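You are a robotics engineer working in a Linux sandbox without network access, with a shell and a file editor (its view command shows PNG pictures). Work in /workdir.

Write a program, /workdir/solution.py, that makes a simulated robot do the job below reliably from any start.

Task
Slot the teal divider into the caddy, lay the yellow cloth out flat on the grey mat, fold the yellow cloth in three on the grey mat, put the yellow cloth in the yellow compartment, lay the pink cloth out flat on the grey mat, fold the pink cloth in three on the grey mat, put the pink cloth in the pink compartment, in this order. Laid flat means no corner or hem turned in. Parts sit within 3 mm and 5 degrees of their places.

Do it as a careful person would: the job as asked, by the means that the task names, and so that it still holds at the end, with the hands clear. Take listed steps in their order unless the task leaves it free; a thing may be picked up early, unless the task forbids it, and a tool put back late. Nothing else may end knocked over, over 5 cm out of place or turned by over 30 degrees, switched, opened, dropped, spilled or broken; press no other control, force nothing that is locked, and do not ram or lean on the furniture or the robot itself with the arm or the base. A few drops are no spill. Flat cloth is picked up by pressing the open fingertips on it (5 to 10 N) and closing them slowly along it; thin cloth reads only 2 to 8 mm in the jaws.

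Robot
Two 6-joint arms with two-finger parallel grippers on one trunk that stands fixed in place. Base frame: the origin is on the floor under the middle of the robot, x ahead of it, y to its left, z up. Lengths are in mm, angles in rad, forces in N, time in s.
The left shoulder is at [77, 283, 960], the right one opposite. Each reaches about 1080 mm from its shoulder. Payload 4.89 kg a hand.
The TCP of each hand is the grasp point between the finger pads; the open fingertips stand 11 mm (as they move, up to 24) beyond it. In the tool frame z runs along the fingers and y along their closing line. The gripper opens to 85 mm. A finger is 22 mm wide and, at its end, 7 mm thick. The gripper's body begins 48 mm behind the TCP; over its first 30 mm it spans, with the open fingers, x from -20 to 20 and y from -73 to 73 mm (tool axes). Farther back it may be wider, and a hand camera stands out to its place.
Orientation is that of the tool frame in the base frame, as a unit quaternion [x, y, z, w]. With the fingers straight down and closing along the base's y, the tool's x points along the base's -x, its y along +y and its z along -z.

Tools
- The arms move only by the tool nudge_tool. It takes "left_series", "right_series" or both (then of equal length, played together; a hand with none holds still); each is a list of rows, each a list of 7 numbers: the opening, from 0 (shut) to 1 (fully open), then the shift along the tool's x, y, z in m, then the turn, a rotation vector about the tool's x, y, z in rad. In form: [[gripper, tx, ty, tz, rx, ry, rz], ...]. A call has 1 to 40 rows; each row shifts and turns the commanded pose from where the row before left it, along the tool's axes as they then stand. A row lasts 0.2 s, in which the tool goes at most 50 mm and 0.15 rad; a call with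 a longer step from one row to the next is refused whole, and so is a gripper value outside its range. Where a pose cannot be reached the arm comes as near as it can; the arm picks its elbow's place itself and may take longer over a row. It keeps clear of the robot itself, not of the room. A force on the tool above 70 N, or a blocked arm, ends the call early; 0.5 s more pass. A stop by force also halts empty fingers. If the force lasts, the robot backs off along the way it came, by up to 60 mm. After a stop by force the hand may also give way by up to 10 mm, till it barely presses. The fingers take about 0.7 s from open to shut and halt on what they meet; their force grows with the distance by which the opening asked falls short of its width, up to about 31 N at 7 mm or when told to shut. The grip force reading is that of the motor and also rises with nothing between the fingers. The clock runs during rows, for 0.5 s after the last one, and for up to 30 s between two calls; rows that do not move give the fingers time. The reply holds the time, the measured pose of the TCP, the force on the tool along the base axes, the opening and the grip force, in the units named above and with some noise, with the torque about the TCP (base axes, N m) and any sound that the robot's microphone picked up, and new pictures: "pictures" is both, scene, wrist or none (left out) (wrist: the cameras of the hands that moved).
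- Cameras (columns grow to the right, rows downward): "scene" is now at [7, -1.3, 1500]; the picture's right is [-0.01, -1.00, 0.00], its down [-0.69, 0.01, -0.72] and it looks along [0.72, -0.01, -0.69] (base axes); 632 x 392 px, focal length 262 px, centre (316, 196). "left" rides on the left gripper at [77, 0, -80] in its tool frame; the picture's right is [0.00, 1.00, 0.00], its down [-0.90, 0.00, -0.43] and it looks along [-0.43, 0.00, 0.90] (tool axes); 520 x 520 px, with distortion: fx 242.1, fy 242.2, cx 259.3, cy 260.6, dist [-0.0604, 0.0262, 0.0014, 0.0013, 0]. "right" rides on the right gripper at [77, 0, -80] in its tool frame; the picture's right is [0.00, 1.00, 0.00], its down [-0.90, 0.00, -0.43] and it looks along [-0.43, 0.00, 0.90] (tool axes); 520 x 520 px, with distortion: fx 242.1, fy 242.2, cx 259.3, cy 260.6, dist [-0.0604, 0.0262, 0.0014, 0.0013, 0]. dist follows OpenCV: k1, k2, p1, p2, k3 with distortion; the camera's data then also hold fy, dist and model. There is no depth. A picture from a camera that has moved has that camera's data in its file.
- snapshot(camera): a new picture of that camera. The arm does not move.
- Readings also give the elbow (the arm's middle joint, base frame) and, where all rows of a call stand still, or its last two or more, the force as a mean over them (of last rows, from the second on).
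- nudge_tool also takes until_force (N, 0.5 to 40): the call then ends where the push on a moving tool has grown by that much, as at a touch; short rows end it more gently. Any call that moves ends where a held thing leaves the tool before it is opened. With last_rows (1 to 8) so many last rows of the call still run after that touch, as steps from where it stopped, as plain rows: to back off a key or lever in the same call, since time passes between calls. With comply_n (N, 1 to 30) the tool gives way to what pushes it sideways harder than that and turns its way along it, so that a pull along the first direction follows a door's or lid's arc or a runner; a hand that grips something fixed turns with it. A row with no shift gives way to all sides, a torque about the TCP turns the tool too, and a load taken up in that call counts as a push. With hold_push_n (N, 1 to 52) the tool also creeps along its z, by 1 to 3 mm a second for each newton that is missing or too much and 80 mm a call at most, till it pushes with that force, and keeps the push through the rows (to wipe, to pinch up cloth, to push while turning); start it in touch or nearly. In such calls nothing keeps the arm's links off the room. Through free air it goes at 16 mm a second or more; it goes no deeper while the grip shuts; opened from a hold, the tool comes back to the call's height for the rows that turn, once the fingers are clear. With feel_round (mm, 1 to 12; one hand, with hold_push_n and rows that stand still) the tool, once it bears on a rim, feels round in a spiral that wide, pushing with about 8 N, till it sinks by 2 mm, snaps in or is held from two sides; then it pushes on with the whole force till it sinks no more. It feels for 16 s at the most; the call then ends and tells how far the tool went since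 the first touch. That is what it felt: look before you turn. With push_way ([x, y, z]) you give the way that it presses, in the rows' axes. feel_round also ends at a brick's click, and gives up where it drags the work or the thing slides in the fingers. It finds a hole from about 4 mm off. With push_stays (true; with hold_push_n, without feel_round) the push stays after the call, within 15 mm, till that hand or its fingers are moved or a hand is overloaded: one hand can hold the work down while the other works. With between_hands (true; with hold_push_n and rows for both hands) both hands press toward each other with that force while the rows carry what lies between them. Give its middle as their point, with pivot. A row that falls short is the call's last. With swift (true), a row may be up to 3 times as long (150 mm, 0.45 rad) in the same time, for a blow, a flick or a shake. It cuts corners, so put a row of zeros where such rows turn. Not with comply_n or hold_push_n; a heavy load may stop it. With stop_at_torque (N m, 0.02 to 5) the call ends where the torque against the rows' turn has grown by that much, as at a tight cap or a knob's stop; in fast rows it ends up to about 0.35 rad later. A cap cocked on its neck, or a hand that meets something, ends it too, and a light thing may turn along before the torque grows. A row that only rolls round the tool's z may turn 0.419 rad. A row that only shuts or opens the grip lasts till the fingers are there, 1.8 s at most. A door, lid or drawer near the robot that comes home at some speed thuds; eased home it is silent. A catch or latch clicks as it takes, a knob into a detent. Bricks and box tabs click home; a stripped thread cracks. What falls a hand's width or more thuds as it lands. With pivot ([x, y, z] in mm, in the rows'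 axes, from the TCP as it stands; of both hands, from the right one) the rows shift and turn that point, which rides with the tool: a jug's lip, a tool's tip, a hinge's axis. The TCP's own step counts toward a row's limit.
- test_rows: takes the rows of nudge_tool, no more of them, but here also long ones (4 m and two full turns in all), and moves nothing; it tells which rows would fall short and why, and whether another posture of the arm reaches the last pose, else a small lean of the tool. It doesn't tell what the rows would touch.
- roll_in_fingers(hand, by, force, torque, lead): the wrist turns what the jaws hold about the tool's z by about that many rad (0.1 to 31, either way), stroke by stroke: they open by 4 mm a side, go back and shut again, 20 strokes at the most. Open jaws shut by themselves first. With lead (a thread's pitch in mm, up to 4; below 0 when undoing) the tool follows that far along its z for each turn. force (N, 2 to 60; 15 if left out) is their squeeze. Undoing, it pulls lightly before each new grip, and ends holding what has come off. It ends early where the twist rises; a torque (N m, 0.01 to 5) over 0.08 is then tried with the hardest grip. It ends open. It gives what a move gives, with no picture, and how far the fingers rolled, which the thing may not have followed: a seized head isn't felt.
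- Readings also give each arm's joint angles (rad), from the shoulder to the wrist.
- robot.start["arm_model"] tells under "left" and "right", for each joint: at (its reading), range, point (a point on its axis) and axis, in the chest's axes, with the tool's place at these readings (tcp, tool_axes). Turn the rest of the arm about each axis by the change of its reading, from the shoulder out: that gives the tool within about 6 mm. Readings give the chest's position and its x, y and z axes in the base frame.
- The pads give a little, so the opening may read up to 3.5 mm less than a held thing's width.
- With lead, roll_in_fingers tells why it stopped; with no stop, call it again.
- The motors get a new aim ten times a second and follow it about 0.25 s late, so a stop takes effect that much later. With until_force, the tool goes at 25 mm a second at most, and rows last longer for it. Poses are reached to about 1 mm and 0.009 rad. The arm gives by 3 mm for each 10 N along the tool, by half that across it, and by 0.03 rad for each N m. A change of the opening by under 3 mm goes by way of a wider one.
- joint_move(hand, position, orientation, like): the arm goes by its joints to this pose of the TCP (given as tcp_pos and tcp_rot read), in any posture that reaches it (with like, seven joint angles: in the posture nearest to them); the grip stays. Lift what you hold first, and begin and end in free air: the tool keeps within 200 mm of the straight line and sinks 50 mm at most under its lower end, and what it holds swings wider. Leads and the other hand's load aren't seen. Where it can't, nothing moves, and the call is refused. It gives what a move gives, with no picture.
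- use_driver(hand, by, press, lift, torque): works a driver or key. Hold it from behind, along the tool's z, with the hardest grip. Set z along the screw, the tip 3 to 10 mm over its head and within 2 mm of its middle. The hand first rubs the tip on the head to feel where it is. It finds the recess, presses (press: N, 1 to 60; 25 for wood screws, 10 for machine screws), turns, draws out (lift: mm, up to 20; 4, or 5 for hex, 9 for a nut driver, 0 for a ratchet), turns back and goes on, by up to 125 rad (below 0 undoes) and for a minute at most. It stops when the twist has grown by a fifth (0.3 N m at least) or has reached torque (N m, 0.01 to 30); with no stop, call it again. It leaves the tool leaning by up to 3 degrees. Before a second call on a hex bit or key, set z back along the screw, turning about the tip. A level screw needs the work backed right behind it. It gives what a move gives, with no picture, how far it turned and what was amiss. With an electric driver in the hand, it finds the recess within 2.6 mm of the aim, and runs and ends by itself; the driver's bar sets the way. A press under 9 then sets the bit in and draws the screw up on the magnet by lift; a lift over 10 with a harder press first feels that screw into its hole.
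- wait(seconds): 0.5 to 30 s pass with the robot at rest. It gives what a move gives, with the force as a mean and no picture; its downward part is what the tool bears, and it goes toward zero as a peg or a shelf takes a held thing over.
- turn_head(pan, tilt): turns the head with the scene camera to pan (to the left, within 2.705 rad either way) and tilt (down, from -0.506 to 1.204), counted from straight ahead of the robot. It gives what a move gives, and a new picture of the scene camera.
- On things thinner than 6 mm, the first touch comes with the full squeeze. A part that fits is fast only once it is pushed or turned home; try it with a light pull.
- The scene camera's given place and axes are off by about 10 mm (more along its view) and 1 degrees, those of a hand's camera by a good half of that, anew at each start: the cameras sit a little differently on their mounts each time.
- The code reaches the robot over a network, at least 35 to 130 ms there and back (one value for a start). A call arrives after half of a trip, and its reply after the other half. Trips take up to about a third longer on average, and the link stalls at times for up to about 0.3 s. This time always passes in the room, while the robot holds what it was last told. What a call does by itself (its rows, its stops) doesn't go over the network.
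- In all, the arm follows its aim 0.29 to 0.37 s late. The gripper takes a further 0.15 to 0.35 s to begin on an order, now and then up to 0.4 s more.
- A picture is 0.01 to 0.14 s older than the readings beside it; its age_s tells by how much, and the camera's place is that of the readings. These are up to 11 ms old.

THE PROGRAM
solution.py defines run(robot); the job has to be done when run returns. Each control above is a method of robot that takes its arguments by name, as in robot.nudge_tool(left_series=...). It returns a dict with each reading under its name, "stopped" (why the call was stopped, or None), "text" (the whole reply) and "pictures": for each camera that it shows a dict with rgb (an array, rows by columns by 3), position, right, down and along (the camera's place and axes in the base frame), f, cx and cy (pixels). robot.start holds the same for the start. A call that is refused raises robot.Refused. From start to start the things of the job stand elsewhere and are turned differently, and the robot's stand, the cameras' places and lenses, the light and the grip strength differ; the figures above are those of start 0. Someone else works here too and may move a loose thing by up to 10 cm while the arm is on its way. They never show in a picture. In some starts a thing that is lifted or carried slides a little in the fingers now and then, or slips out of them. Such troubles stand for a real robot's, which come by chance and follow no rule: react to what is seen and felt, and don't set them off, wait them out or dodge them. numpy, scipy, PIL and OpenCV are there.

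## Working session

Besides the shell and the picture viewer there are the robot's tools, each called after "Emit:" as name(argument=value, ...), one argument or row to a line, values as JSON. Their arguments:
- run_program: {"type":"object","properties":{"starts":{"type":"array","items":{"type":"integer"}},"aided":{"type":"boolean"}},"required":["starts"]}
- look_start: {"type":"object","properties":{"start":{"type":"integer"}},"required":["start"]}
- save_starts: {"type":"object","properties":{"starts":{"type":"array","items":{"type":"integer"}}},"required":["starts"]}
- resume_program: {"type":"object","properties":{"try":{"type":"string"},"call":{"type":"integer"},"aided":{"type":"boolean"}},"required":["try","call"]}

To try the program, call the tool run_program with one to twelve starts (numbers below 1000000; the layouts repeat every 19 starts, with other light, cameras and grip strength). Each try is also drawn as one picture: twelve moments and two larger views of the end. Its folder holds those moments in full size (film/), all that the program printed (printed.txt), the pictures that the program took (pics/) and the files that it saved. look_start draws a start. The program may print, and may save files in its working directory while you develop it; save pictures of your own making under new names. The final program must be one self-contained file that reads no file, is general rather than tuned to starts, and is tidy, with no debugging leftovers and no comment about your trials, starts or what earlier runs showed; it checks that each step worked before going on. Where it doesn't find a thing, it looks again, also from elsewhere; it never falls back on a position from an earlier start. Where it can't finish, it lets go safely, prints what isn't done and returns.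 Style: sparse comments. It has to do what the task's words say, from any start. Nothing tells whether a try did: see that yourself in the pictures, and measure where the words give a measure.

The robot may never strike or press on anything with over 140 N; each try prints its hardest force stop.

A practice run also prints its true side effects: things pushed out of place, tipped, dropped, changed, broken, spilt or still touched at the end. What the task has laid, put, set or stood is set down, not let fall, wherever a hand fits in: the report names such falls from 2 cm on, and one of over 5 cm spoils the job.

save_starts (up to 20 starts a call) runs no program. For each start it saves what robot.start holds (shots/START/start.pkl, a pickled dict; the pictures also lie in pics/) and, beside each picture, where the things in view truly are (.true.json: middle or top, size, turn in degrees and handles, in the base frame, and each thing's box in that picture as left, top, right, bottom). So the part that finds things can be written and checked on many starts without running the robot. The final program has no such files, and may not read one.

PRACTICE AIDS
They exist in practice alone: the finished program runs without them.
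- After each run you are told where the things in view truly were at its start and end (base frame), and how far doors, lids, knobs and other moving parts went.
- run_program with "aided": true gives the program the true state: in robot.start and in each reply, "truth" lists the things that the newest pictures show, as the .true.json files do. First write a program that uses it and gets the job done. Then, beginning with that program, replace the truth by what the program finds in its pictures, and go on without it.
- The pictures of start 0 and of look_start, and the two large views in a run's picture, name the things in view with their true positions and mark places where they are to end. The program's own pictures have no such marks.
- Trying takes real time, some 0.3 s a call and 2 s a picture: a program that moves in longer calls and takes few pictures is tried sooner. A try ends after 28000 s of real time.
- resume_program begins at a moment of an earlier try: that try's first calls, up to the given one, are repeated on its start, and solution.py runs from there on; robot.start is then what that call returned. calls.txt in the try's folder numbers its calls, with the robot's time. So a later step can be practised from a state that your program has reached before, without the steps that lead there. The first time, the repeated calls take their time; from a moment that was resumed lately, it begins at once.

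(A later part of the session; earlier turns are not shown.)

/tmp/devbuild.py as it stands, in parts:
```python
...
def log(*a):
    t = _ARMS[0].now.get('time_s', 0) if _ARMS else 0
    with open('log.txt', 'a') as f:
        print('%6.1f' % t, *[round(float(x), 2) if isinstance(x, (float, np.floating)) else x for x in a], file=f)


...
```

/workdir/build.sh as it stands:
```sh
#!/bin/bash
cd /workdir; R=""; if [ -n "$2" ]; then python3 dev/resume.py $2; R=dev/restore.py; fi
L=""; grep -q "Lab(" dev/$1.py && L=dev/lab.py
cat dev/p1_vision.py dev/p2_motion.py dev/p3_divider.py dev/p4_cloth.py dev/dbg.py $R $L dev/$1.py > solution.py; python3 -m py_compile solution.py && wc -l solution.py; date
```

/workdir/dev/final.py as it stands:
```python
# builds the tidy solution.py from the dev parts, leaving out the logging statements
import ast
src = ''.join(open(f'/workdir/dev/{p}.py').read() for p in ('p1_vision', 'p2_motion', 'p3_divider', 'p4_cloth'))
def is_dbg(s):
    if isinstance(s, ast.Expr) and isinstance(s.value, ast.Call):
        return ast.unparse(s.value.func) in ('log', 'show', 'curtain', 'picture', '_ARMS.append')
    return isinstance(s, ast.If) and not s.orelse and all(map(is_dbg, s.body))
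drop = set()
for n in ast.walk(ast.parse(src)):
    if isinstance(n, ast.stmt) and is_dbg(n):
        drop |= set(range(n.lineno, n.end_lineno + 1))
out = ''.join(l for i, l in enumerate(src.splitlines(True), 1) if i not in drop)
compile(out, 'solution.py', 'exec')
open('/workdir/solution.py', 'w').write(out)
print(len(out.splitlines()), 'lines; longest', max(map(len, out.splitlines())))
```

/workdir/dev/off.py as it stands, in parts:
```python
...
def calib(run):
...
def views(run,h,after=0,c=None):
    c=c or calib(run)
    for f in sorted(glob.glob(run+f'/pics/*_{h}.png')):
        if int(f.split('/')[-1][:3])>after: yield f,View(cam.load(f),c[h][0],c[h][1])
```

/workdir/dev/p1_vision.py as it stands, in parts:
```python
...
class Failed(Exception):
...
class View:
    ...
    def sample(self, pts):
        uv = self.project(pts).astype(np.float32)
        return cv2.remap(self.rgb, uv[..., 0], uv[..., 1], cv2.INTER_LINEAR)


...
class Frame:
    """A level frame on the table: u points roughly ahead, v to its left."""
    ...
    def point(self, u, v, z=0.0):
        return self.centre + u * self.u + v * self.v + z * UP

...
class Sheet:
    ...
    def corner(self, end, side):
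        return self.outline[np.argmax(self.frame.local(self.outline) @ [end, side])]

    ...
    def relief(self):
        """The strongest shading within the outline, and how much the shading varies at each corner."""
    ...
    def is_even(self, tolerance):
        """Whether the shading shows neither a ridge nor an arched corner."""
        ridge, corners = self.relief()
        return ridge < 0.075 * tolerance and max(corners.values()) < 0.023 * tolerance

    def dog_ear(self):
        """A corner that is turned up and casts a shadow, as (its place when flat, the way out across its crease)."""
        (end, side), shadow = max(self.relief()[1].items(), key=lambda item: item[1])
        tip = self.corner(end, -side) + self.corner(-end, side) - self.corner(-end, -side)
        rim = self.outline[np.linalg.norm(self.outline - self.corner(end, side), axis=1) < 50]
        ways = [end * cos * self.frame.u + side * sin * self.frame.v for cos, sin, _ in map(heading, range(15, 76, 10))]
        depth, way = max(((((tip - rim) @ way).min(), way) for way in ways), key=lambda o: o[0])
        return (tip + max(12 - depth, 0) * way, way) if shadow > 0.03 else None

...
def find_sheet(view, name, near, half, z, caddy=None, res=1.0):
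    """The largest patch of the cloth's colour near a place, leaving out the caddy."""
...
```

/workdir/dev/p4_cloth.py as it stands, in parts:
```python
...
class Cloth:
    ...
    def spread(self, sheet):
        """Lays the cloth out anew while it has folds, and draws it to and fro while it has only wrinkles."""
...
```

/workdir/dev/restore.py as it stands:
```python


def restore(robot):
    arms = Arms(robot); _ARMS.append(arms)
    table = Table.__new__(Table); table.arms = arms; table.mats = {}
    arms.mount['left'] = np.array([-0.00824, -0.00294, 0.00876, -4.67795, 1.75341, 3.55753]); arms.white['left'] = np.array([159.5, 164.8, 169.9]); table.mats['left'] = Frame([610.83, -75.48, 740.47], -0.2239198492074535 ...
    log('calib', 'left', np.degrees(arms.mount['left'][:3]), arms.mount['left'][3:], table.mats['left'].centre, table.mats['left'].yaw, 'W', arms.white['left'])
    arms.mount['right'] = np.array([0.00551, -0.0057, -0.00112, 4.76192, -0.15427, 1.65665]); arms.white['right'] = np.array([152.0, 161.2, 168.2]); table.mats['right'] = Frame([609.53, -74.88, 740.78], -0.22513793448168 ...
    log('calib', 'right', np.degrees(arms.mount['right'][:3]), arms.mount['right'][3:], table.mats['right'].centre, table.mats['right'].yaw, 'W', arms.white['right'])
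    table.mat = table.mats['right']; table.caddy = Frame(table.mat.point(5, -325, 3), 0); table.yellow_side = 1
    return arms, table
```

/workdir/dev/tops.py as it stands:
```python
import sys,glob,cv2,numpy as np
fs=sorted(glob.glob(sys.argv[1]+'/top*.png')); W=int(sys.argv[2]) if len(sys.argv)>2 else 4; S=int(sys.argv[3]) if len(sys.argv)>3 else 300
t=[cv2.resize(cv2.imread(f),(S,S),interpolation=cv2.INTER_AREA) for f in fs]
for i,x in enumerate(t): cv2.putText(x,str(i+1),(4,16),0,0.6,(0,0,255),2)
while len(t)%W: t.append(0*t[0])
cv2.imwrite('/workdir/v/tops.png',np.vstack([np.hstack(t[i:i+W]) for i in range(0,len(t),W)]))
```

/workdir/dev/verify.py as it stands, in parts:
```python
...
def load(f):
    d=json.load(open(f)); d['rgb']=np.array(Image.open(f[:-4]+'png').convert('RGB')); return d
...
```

View /workdir/v/tops.png

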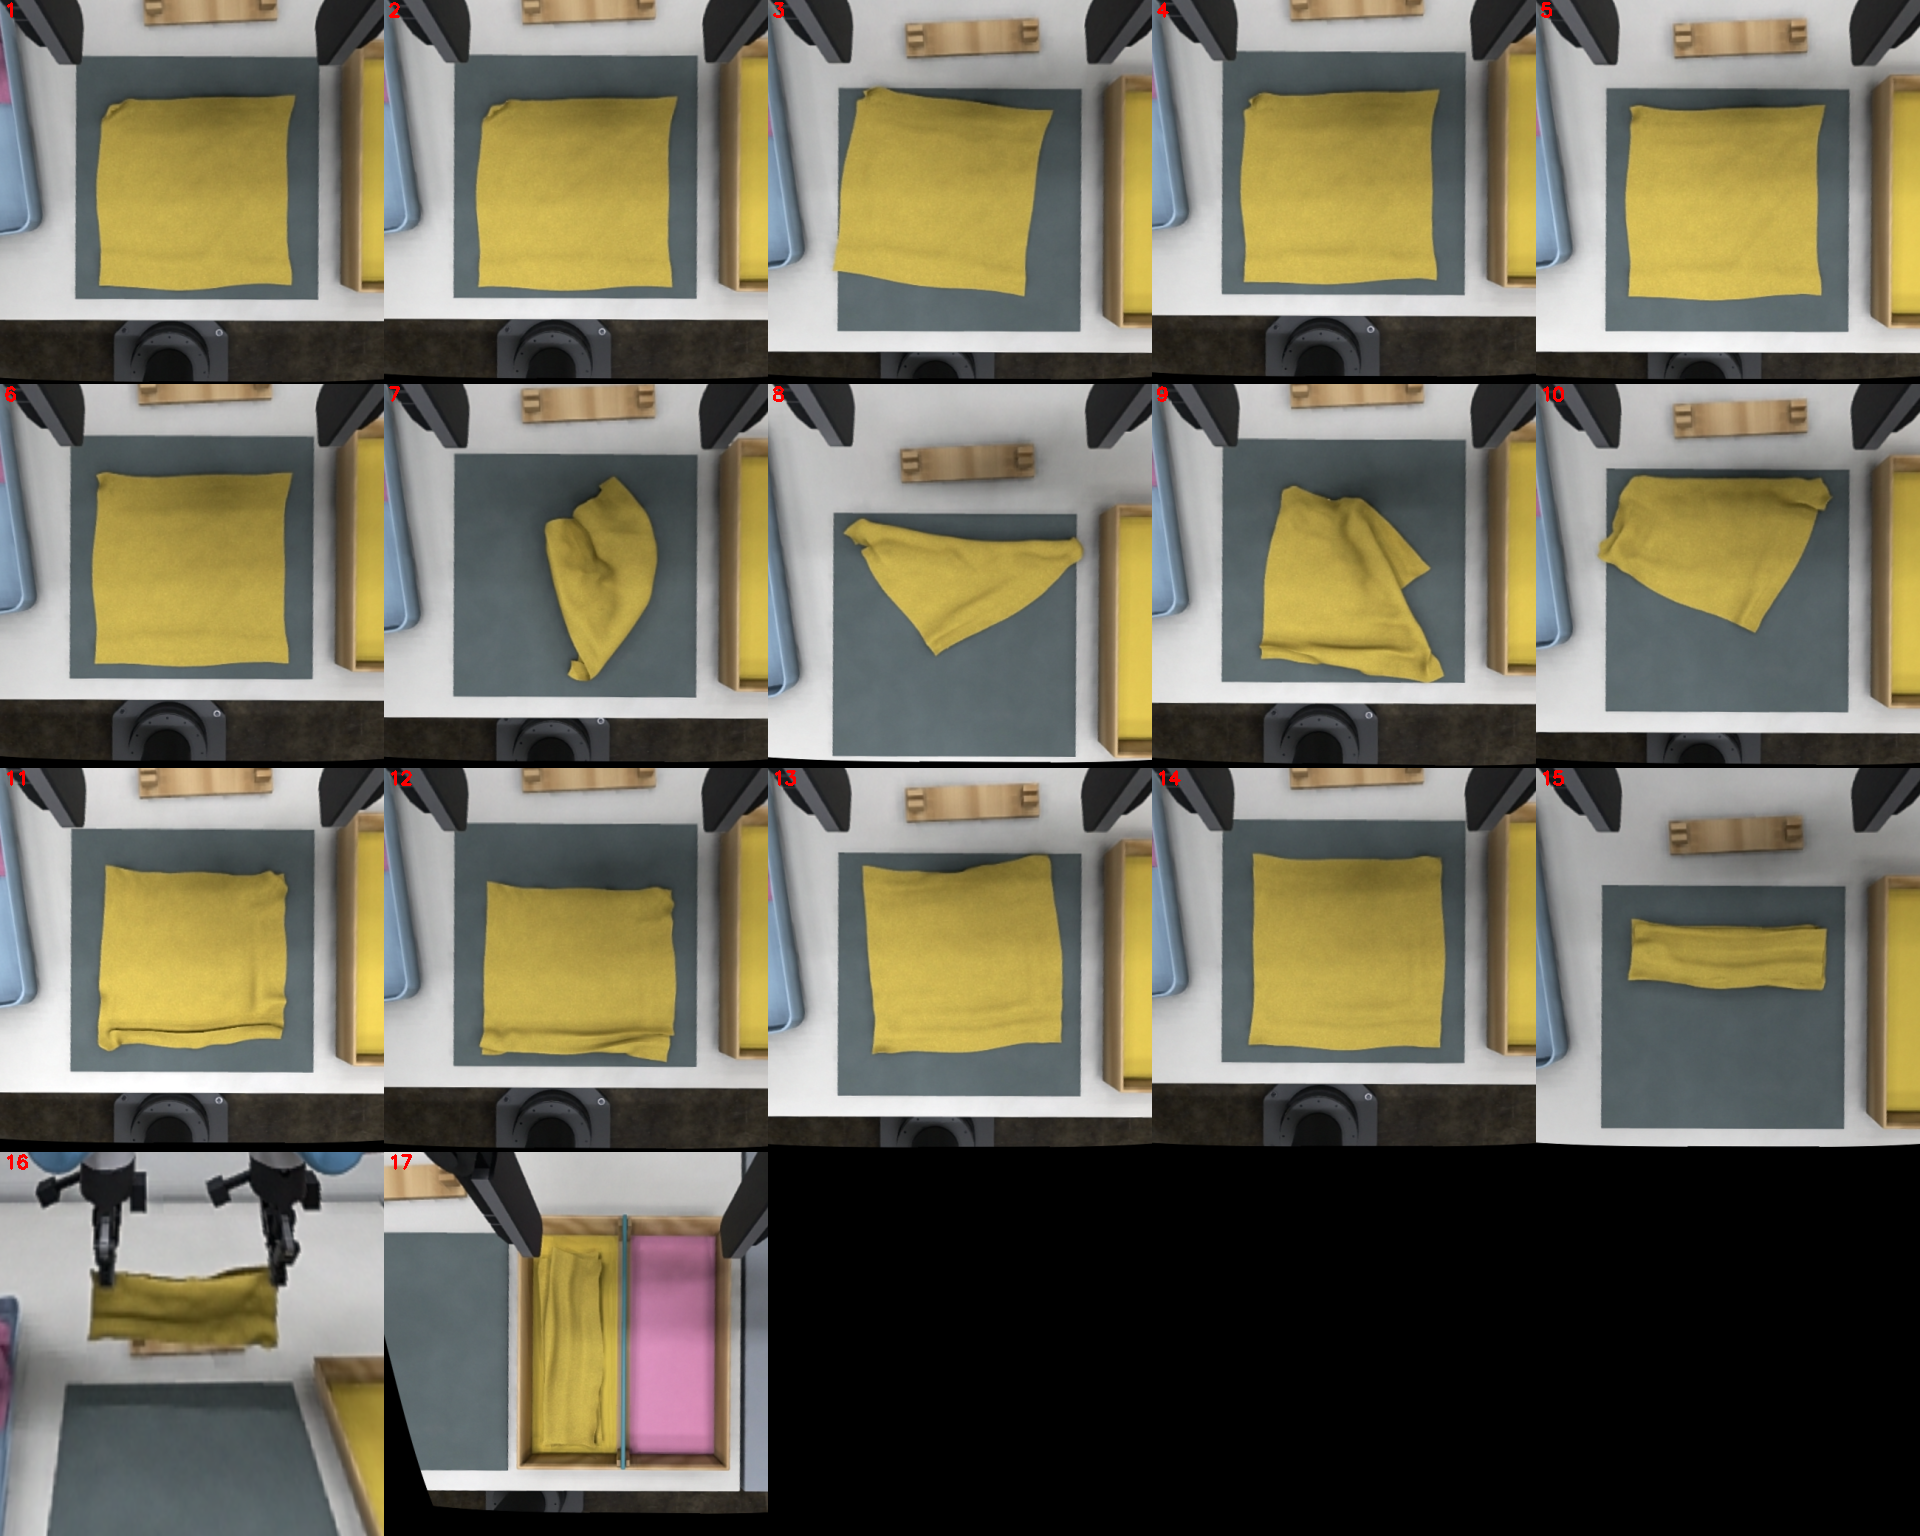

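```bash
cd /workdir && grep -E "LOST|stopped" runs/055_start602696/log.txt | cut -c1-150; cat > /tmp/t.py <<'EOF'
exec(open('/workdir/dev/off.py').read())
run='/workdir/runs/055_start602696'; c=calib(run); m=c['right'][2]; caddy=Frame(m.point(5,-325,3),0)
for f,v in views(run,'right',0,c):
    if not 335<v.pos[2]-m.z<420: continue
    sh=find_sheet(v,'yellow',m.centre,260,m.z+1,caddy); r=sh.relief()
    print(f[-13:],round(np.sqrt(sh.area)),round(float(r[0]),3),1000*np.array(list(r[1].values())))
EOF
python3 /tmp/t.py; grep -n "^[A-Z_, ]* = " dev/p1_vision.py
```

```text
 431.9    stopped: stopped in row 4 (left hand): the force on the tool changed by as much as was asked; the commanded pose now lies on the row's line,
 534.9    stopped: stopped in row 1 (right hand): the force on the tool changed by as much as was asked; the commanded pose now lies on the row's line
 547.1    stopped: stopped in row 4 (right hand): the held thing left the tool; the commanded pose is now the measured one
 547.1    LOST ['right'] [0.0]
 585.9    stopped: stopped in row 5 (left hand): the force on the tool changed by as much as was asked; the commanded pose now lies on the row's line,
 609.4    stopped: stopped in row 8 (left hand): the force on the tool changed by as much as was asked; the commanded pose now lies on the row's line,
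 650.0    stopped: stopped in row 4 (left hand): the force on the tool changed by as much as was asked; the commanded pose now lies on the row's line,
 727.4    stopped: stopped in row 4 (left hand): the force on the tool changed by as much as was asked; the commanded pose now lies on the row's line,
 733.1    LOST ['left'] [0.0]
 738.2    stopped: stopped in row 2 (left hand): the held thing left the tool; the commanded pose is now the measured one
 773.4    stopped: stopped in row 3 (left hand): the force on the tool changed by as much as was asked; the commanded pose now lies on the row's line,
 810.7    stopped: stopped in row 4 (left hand): the force on the tool changed by as much as was asked; the commanded pose now lies on the row's line,
 926.3    stopped: stopped in row 12 (left hand): the force on the tool changed by as much as was asked; the commanded pose now lies on the row's line
254_right.png 254 0.159 [ 7.89  5.79 44.96  7.42]
259_right.png 255 0.142 [ 9.07  5.15 40.59  7.84]
280_right.png 255 0.167 [ 7.63  6.05 43.49  5.86]
289_right.png 254 0.216 [ 9.66  6.67 34.26 18.33]
298_right.png 255 0.216 [ 9.1   7.28 34.18  5.46]
307_right.png 256 0.114 [ 8.26  7.08 26.05 15.61]
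316_right.png 256 0.113 [ 7.35  6.24 23.37  5.56]
343_right.png 164 0.228 [21.48 69.61 27.72 18.82]
369_right.png 177 0.201 [ 9.04 22.65 53.29 24.01]
371_right.png 175 0.163 [ 6.25 20.95 41.2  28.12]
391_right.png 213 0.229 [56.57 85.17 20.22 15.85]
411_right.png 210 0.201 [25.26 47.98 13.55 48.26]
431_right.png 240 0.472 [161.92 101.81  14.07  29.04]
433_right.png 240 0.314 [92.27 61.39 15.25 33.61]
459_right.png 239 0.197 [25.92 50.49 15.26 30.92]
480_right.png 252 0.108 [ 8.97 30.02 11.48 14.45]
488_right.png 255 0.055 [ 7.34 13.16  9.11 16.35]
505_right.png 146 0.163 [23.83 20.41 54.57 35.3 ]
10:HANDS = ('left', 'right')
11:UP = np.array([0.0, 0.0, 1.0])
12:TABLE_GUESS = 740.0
13:MAT_SIDE = 328.0
14:CLOTH = 260.0
15:CADDY = np.array([320.0, 270.0])
16:BOARD = np.array([298.0, 5.0, 45.0])
17:CORNERS = ((-1, -1), (-1, 1), (1, 1), (1, -1))
```

```bash
cd /workdir && sed -i 's/if shadow > 0.03 else None/if shadow > 0.021 else None/' dev/p1_vision.py && cat > dev/e31.py <<'EOF'


def run(robot):
    arms, table = restore(robot)
    cloth = Cloth(table, 'yellow'); cloth.place = table.mat.centre
    first = cloth.look()
    look, draw, uncurl, live = Cloth.look, Cloth.draw_edge, Cloth.uncurl, []

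    def lay(self, sheet, end):
        if live:
            raise Failed('would re-lay')
        return True

    def looking(self):
        if arms.now['time_s'] > robot.start['time_s'] + 140:
            look(self)
            raise Failed('time')
        return look(self) if live else first
    Cloth.lay, Cloth.look = lay, looking
    Cloth.draw_edge = lambda self, sheet, end: live and draw(self, sheet, end)
    Cloth.uncurl = lambda self, sheet: live.append(1) or uncurl(self, sheet)
    try:
        cloth.spread(first)
        log('NOTE flat')
    except Failed as e:
        log('FAILED', e)
EOF
./build.sh e31 049_start602696
```

```text
1849 solution.py
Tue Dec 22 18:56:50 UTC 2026
```

Emit:
resume_program(
  try="049_start602696",
  call=215,
  aided=true,
)

```text
start 602696: the program ran to its end; ended at 470 s after 35 calls; force stops 0; side effects: none; picture: runs/056_start602696/film.png
truly, at the start (base frame, mm): caddy divider middle [843.0, -91.0, 768.0], turned -87.0 degrees; yellow cloth middle [616.0, 233.0, 756.0]; grey mat top [610.0, -75.0, 742.0], turned -90.0 degrees; yellow compartment top [615.0, -335.0, 745.0], turned -90.0 degrees; pink cloth middle [788.0, 262.0, 757.0]; pink compartment top [615.0, -465.0, 745.0], turned -90.0 degrees; cloth caddy middle [615.0, -400.0, 760.0], turned -90.0 degrees; wash tub middle [704.0, 250.0, 757.0], turned -81.0 degrees; ring cutter middle [665.0, 420.0, 750.0], turned -90.0 degrees; tin middle [565.0, 420.0, 749.0], turned -78.0 degrees; divider rest middle [843.0, -91.0, 749.0], turned -87.0 degrees; pink box right side middle [641.0, 518.0, 741.0], turned to 0.0 degrees (shut 90.0, open 0.0); pink box right front ear middle [539.0, 518.0, 741.0], turned to -0.0 degrees (shut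 90.0, open 0.0)
truly, at the end (base frame, mm): caddy divider middle [620.0, -400.0, 767.0], turned 0.0 degrees; yellow cloth middle [591.0, -70.0, 743.0]; grey mat top [610.0, -75.0, 742.0], turned -90.0 degrees; yellow compartment top [620.0, -336.0, 745.0], turned -90.0 degrees; pink cloth middle [786.0, 261.0, 757.0]; pink compartment top [620.0, -466.0, 745.0], turned -90.0 degrees; tin middle [565.0, 420.0, 749.0], turned -78.0 degrees; wash tub middle [704.0, 250.0, 757.0], turned -81.0 degrees; ring cutter middle [665.0, 420.0, 750.0], turned -90.0 degrees; pink box right front ear middle [539.0, 518.0, 741.0], turned to -0.0 degrees (shut 90.0, open 0.0); divider rest middle [842.0, -91.0, 749.0], turned -87.0 degrees; pink box right side middle [641.0, 518.0, 741.0], turned to 0.0 degrees (shut 90.0, open 0.0); pink box right back ear middle [743.0, 518.0, 741.0], turned to 0.0 degrees (shut 90.0, open 0.0); cloth caddy middle [620.0, -401.0, 760.0], turned -90.0 degrees; pink box front wall middle [540.0, 630.0, 741.0], turned to -0.0 degrees (shut 90.0, open 0.0); pink box wall top middle [511.0, 630.0, 741.0], turned to -0.0 degrees (shut 90.0, open 0.0)
truly, parts that move: pink box right side turns from 90 (shut) to 0 (open) degrees: 0 at the start, 0 to 0 on the way, 0 at the end; pink box right front ear turns from 90 (shut) to 0 (open) degrees: -0 at the start, -0 to -0 on the way, -0 at the end; pink box right back ear turns from 90 (shut) to 0 (open) degrees: 0 at the start, 0 to 0 on the way, 0 at the end; pink box front wall turns from 90 (shut) to 0 (open) degrees: -0 at the start, -0 to -0 on the way, -0 at the end; pink box wall top turns from 90 (shut) to 0 (open) degrees: -0 at the start, -0 to -0 on the way, -0 at the end; pink box inner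 wall turns from 90 (shut) to 0 (open) degrees: -0 at the start, -0 to -0 on the way, -0 at the end
```

```bash
cd /workdir && python3 dev/tops.py runs/056_start602696 4 400; grep -E "SHEET|NOTE|bent|STORED|FAILED|hanging" runs/056_start602696/log.txt | cut -c1-200
```

```text
 404.5 SHEET 1 [-20.   2.] 0 size [263. 268.] side 255 ang [102, 95, 132, 90] sides [252. 258. 241. 248.] top [(13.0, [2, 1, 3, 3])]
 404.5 NOTE uncurl [127.  125.5] 45.0 11
 425.4   bent 3.0
 435.2 SHEET 2 [-19.   4.] 0 size [260. 268.] side 254 ang [102, 95, 110, 95] sides [251. 257. 249. 255.] top [(6.0, [2, 1, 3, 3])]
 436.4 SHEET 3 [-19.   4.] 0 size [261. 268.] side 255 ang [98, 98, 118, 90] sides [251. 258. 247. 255.] top [(6.0, [2, 2, 4, 4])]
 453.0 SHEET 4 [19. 19.] -7 size [262. 267.] side 255 ang [99, 98, 107, 90] sides [252. 258. 253. 257.] top [(6.0, [3, 2, 1, 3])]
 469.6 SHEET 5 [-20.   3.] 0 size [263. 267.] side 256 ang [98, 95, 115, 95] sides [253. 258. 252. 256.] top [(7.0, [2, 1, 3, 4])]
 469.6 NOTE flat
```

View /workdir/v/tops.png

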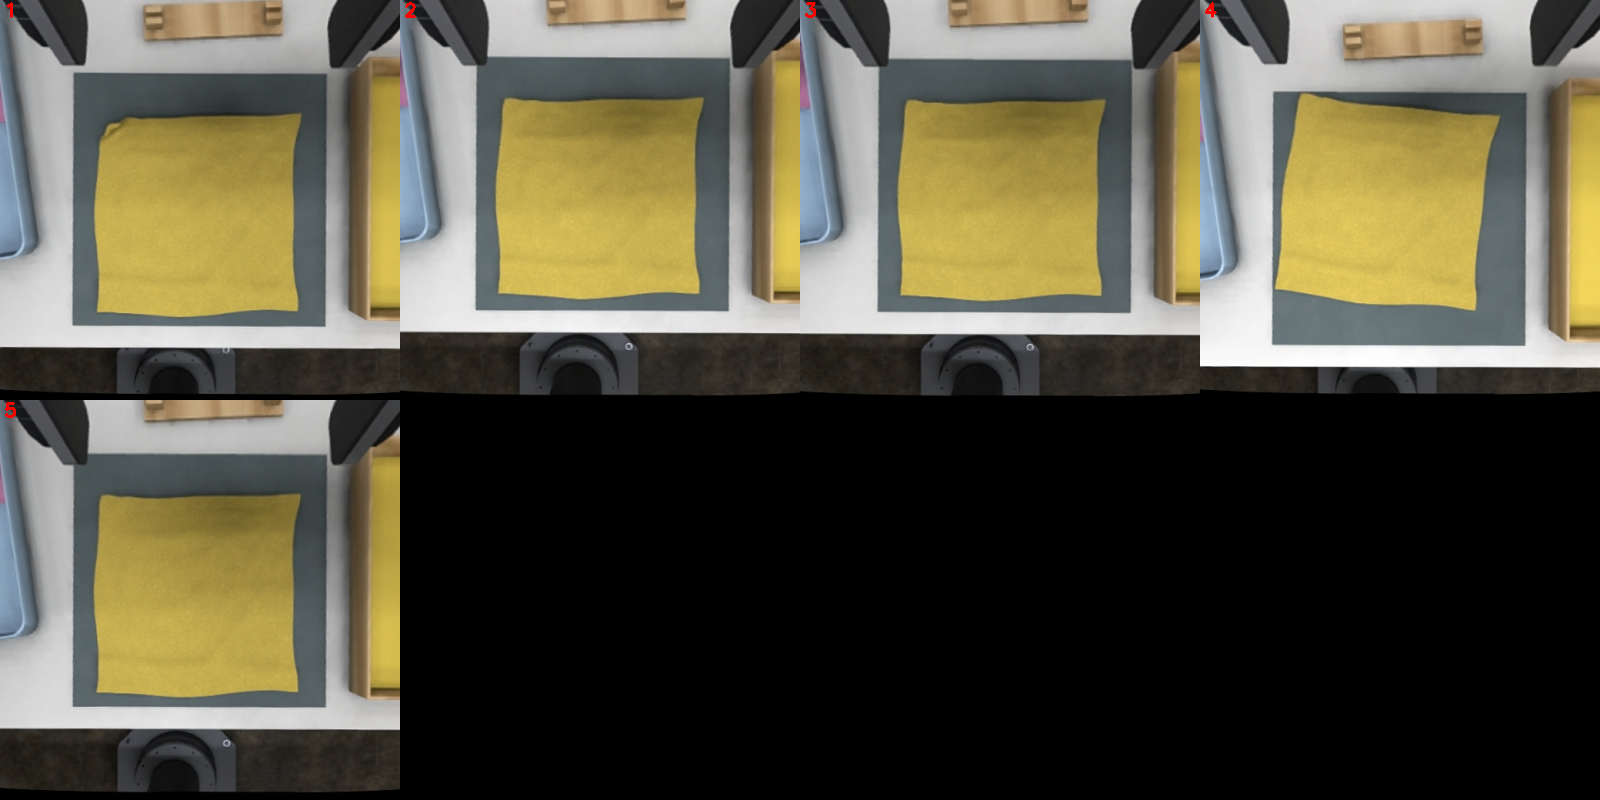

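```bash
cd /workdir && cat > dev/t_corner4.py <<'EOF'
import pickle,numpy as np,cv2
res=pickle.load(open('/tmp/looks.pkl','rb')); A=[]
for L in res:
    for i,d in enumerate(L[:-1]):
        nxt=L[i+1]
        if d['area']>245 and 140<nxt['area']<162 and nxt['u']>40:
            score=np.array(d['ang'])/116+np.array(d['rel'])/0.023*0.3
            A+=[(score[k],k,d) for k in range(4)]
A.sort(key=lambda a:-a[0]); tiles=[]; print(len(A)//4)
for s,k,d in A[:12]:
    print(d['run'][-15:],d['n'],k,round(s,2),d['sides'].round(),np.round(d['ang']),(np.array(d['rel'])*1000).round(),round(d['mx']*1000))
    x,y=d['corners'][k]; im=cv2.getRectSubPix(d['im'],(80,80),(x+(200-x)*0.12,y+(200-y)*0.12))
    im=cv2.resize(np.ascontiguousarray(im.transpose(1,0,2)[::-1,::-1,::-1]),(280,280),interpolation=cv2.INTER_CUBIC); cv2.putText(im,f"{d['run'].split('start')[-1]} #{d['n']} {s:.2f}",(4,16),0,0.5,(0,0,255),1); tiles.append(im)
cv2.imwrite('/workdir/v/corner.png',np.vstack([np.hstack(tiles[i:i+6]) for i in range(0,len(tiles),6)]))
EOF
python3 dev/t_corner4.py
```

```text
75
042_start930807 135 3 1.35 [252. 259. 253. 250.] [111.  90.  90. 111.] [ 4.  5.  7. 30.] 64
049_start872298 115 3 1.26 [253. 259. 252. 251.] [ 98.  94.  79. 115.] [ 4.  4. 15. 21.] 53
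042_start785126 115 3 1.23 [252. 260. 253. 251.] [98. 98. 90. 95.] [ 4.  4.  9. 32.] 65
042_start319603 238 3 1.19 [255. 256. 256. 252.] [ 94.  82.  99. 111.] [ 7. 11. 14. 18.] 42
049_start856043 277 0 1.14 [251. 256. 250. 255.] [107. 102.  90. 107.] [17. 19. 16.  8.] 45
043_start352156 384 3 1.14 [255. 250. 256. 249.] [106.  83. 106. 115.] [15.  7. 16. 11.] 47
/043_start87879 138 3 1.14 [255. 256. 251. 253.] [110.  90.  94. 116.] [ 3.  4.  5. 11.] 35
049_start856043 277 1 1.13 [251. 256. 250. 255.] [107. 102.  90. 107.] [17. 19. 16.  8.] 45
043_start352156 384 2 1.13 [255. 250. 256. 249.] [106.  83. 106. 115.] [15.  7. 16. 11.] 47
042_start869244 148 3 1.11 [253. 257. 255. 257.] [107.  98.  82. 111.] [14. 13. 10. 12.] 45
042_start319603 117 3 1.11 [253. 260. 255. 255.] [ 94.  90.  85. 106.] [ 4.  4. 15. 15.] 48
043_start352156 384 0 1.11 [255. 250. 256. 249.] [106.  83. 106. 115.] [15.  7. 16. 11.] 47
```

View /workdir/v/corner.png

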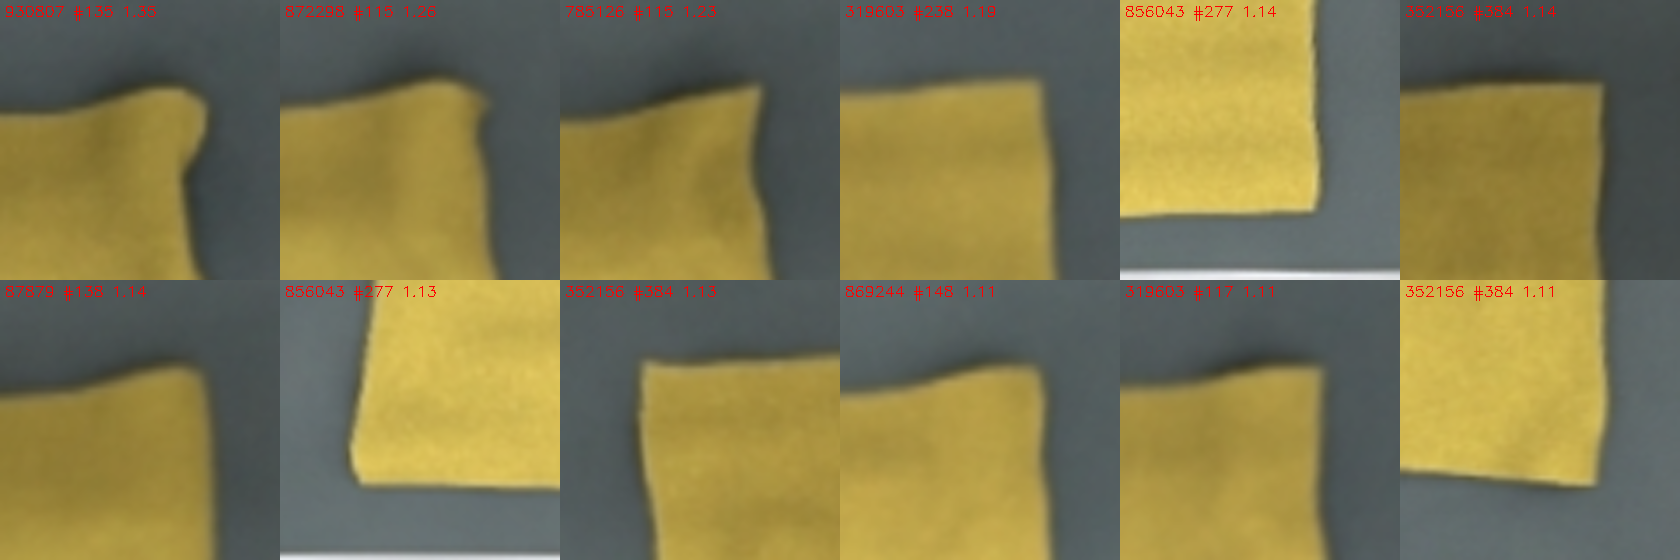

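```bash
cd /workdir && sed -i 's/max(corners.values()) < 0.023 \* tolerance/max(corners.values()) < 0.019 * tolerance/' dev/p1_vision.py && python3 dev/final.py && diff dev/final_049.py solution.py; python3 -m py_compile solution.py; grep -nE "\blog\(|show\(|picture\(|curtain|truth|open\(|_ARMS" solution.py; md5sum solution.py; cp solution.py dev/final_057.py; python3 - <<'EOF'
import random,glob
used={int(d.split('start')[-1]) for d in glob.glob('/workdir/runs/*_start*')}
last={s%19 for s in (390821, 411302, 899340, 856043, 673875, 872298, 98515, 181522, 761690, 139503, 360612, 602696)}
lay=[l for l in range(19) if l not in last]; lay+=random.sample(sorted(last),12-len(lay)); random.shuffle(lay)
S=[random.randrange(200,52000)*19+l for l in lay]; assert not used&set(S); print(lay,S)
EOF
```

```text
1676 lines; longest 144
389,390c389,390
<     def is_even(self, tolerance):
<         """Whether the shading within the outline shows neither a ridge nor an arched corner."""
---
>     def relief(self):
>         """The strongest shading within the outline, and how much the shading varies at each corner."""
395,397c395,410
<         relief = (fine - coarse) / tolerance
<         corners = [np.linalg.norm(self.plan.grid[inner] - self.corner(*c), axis=1) < 35 for c in CORNERS]
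<         return abs(relief).max() < 0.075 and all(relief[near].std() < 0.023 for near in corners)
---
>         near = {c: np.linalg.norm(self.plan.grid[inner] - self.corner(*c), axis=1) < 35 for c in CORNERS}
>         return abs(fine - coarse).max(), {c: (fine - coarse)[near[c]].std() for c in CORNERS}
> 
>     def is_even(self, tolerance):
>         """Whether the shading shows neither a ridge nor an arched corner."""
>         ridge, corners = self.relief()
>         return ridge < 0.075 * tolerance and max(corners.values()) < 0.019 * tolerance
> 
>     def dog_ear(self):
>         """A corner that is turned up and casts a shadow, as (its place when flat, the way out across its crease)."""
>         (end, side), shadow = max(self.relief()[1].items(), key=lambda item: item[1])
>         tip = self.corner(end, -side) + self.corner(-end, side) - self.corner(-end, -side)
>         rim = self.outline[np.linalg.norm(self.outline - self.corner(end, side), axis=1) < 50]
>         ways = [end * cos * self.frame.u + side * sin * self.frame.v for cos, sin, _ in map(heading, range(15, 76, 10))]
>         depth, way = max(((((tip - rim) @ way).min(), way) for way in ways), key=lambda o: o[0])
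>         return (tip + max(12 - depth, 0) * way, way) if shadow > 0.021 else None
1165a1179,1191
>     def bend_back(self, h, point, way):
>         """Skims a flap open and pinches its crease the other way, so that it doesn't spring back."""
>         arms = self.arms
>         pose = self.pose(h, point, wrap(bearing(way), 180) - 90 * SIDE[h], 24).moved(-44 * way)
>         self.hover({h: pose})
>         if not self.touch({h: pose}, 3, 8):
>             return self.let_go([h], 24)
>         skimming = arms.aim[h].moved(3.5 * UP)
>         arms.go(**{h: [skimming, skimming, skimming.moved(44 * way)]}, step=4)
>         self.press([h], self.PRESS)
>         self.gather({h: way})
>         self.smooth_out({h: way}, 28, {h: 0 * way})
> 
1220,1221c1246,1248
<     def is_flat(self, sheet, slack):
<         """Slack, from 0 to 1, allows for the creases that much handling leaves."""
---
>     def is_flat(self, sheet, handled):
>         """The limits widen with the times that the cloth was handled, as that leaves creases."""
>         slack = min(handled / 12, 1)
1224c1251
<                 and (slack == 1 or sheet.is_even(1 + 0.2 * slack)))
---
>                 and sheet.is_even(1.03 + (handled / 20) ** 2))
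1341a1369,1379
>     def uncurl(self, sheet):
>         for inset in (11, 15, 8):
>             ear = sheet.dog_ear()
>             if not ear:
>                 break
>             tip, way = ear
>             h = 'left' if sheet.frame.local(tip)[1] > 0 else 'right'
>             self.arms.park(OTHER[h])
>             self.fingers.bend_back(h, at(tip + inset * unit(sheet.middle - tip) - 15 * way, self.mat.z + 2), way)
>             sheet = self.look()
> 
1344c1382
<         end, strokes, shun = 0, 0, np.zeros(3)
---
>         end, strokes, laid, shun = 0, 0, 0, np.zeros(3)
1346c1384
<             if end <= 0 and self.is_flat(sheet, min(tries / 12, 1)):
---
>             if end <= 0 and self.is_flat(sheet, tries):
1352a1391,1393
>             elif end and nearly and tries < laid + 10 and sheet.dog_ear():
>                 self.uncurl(sheet)
>                 strokes = 2
1353a1395
>                 laid = tries
117:    return np.log(r / g), np.log(b / g), rgb.max(-1)
393:        shade = np.log(self.plan.rgb.max(-1) + 0.02) * weight
1616:        return cv2.blur(np.log(rgb.mean(-1) + 0.02), (3, 3))
a57962a60fedb0f1f704d82aeb312712  solution.py
[0, 3, 6, 7, 1, 13, 4, 2, 9, 10, 14, 12] [309396, 834312, 633485, 585112, 387487, 316420, 493320, 430656, 470791, 883966, 784410, 80515]
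```

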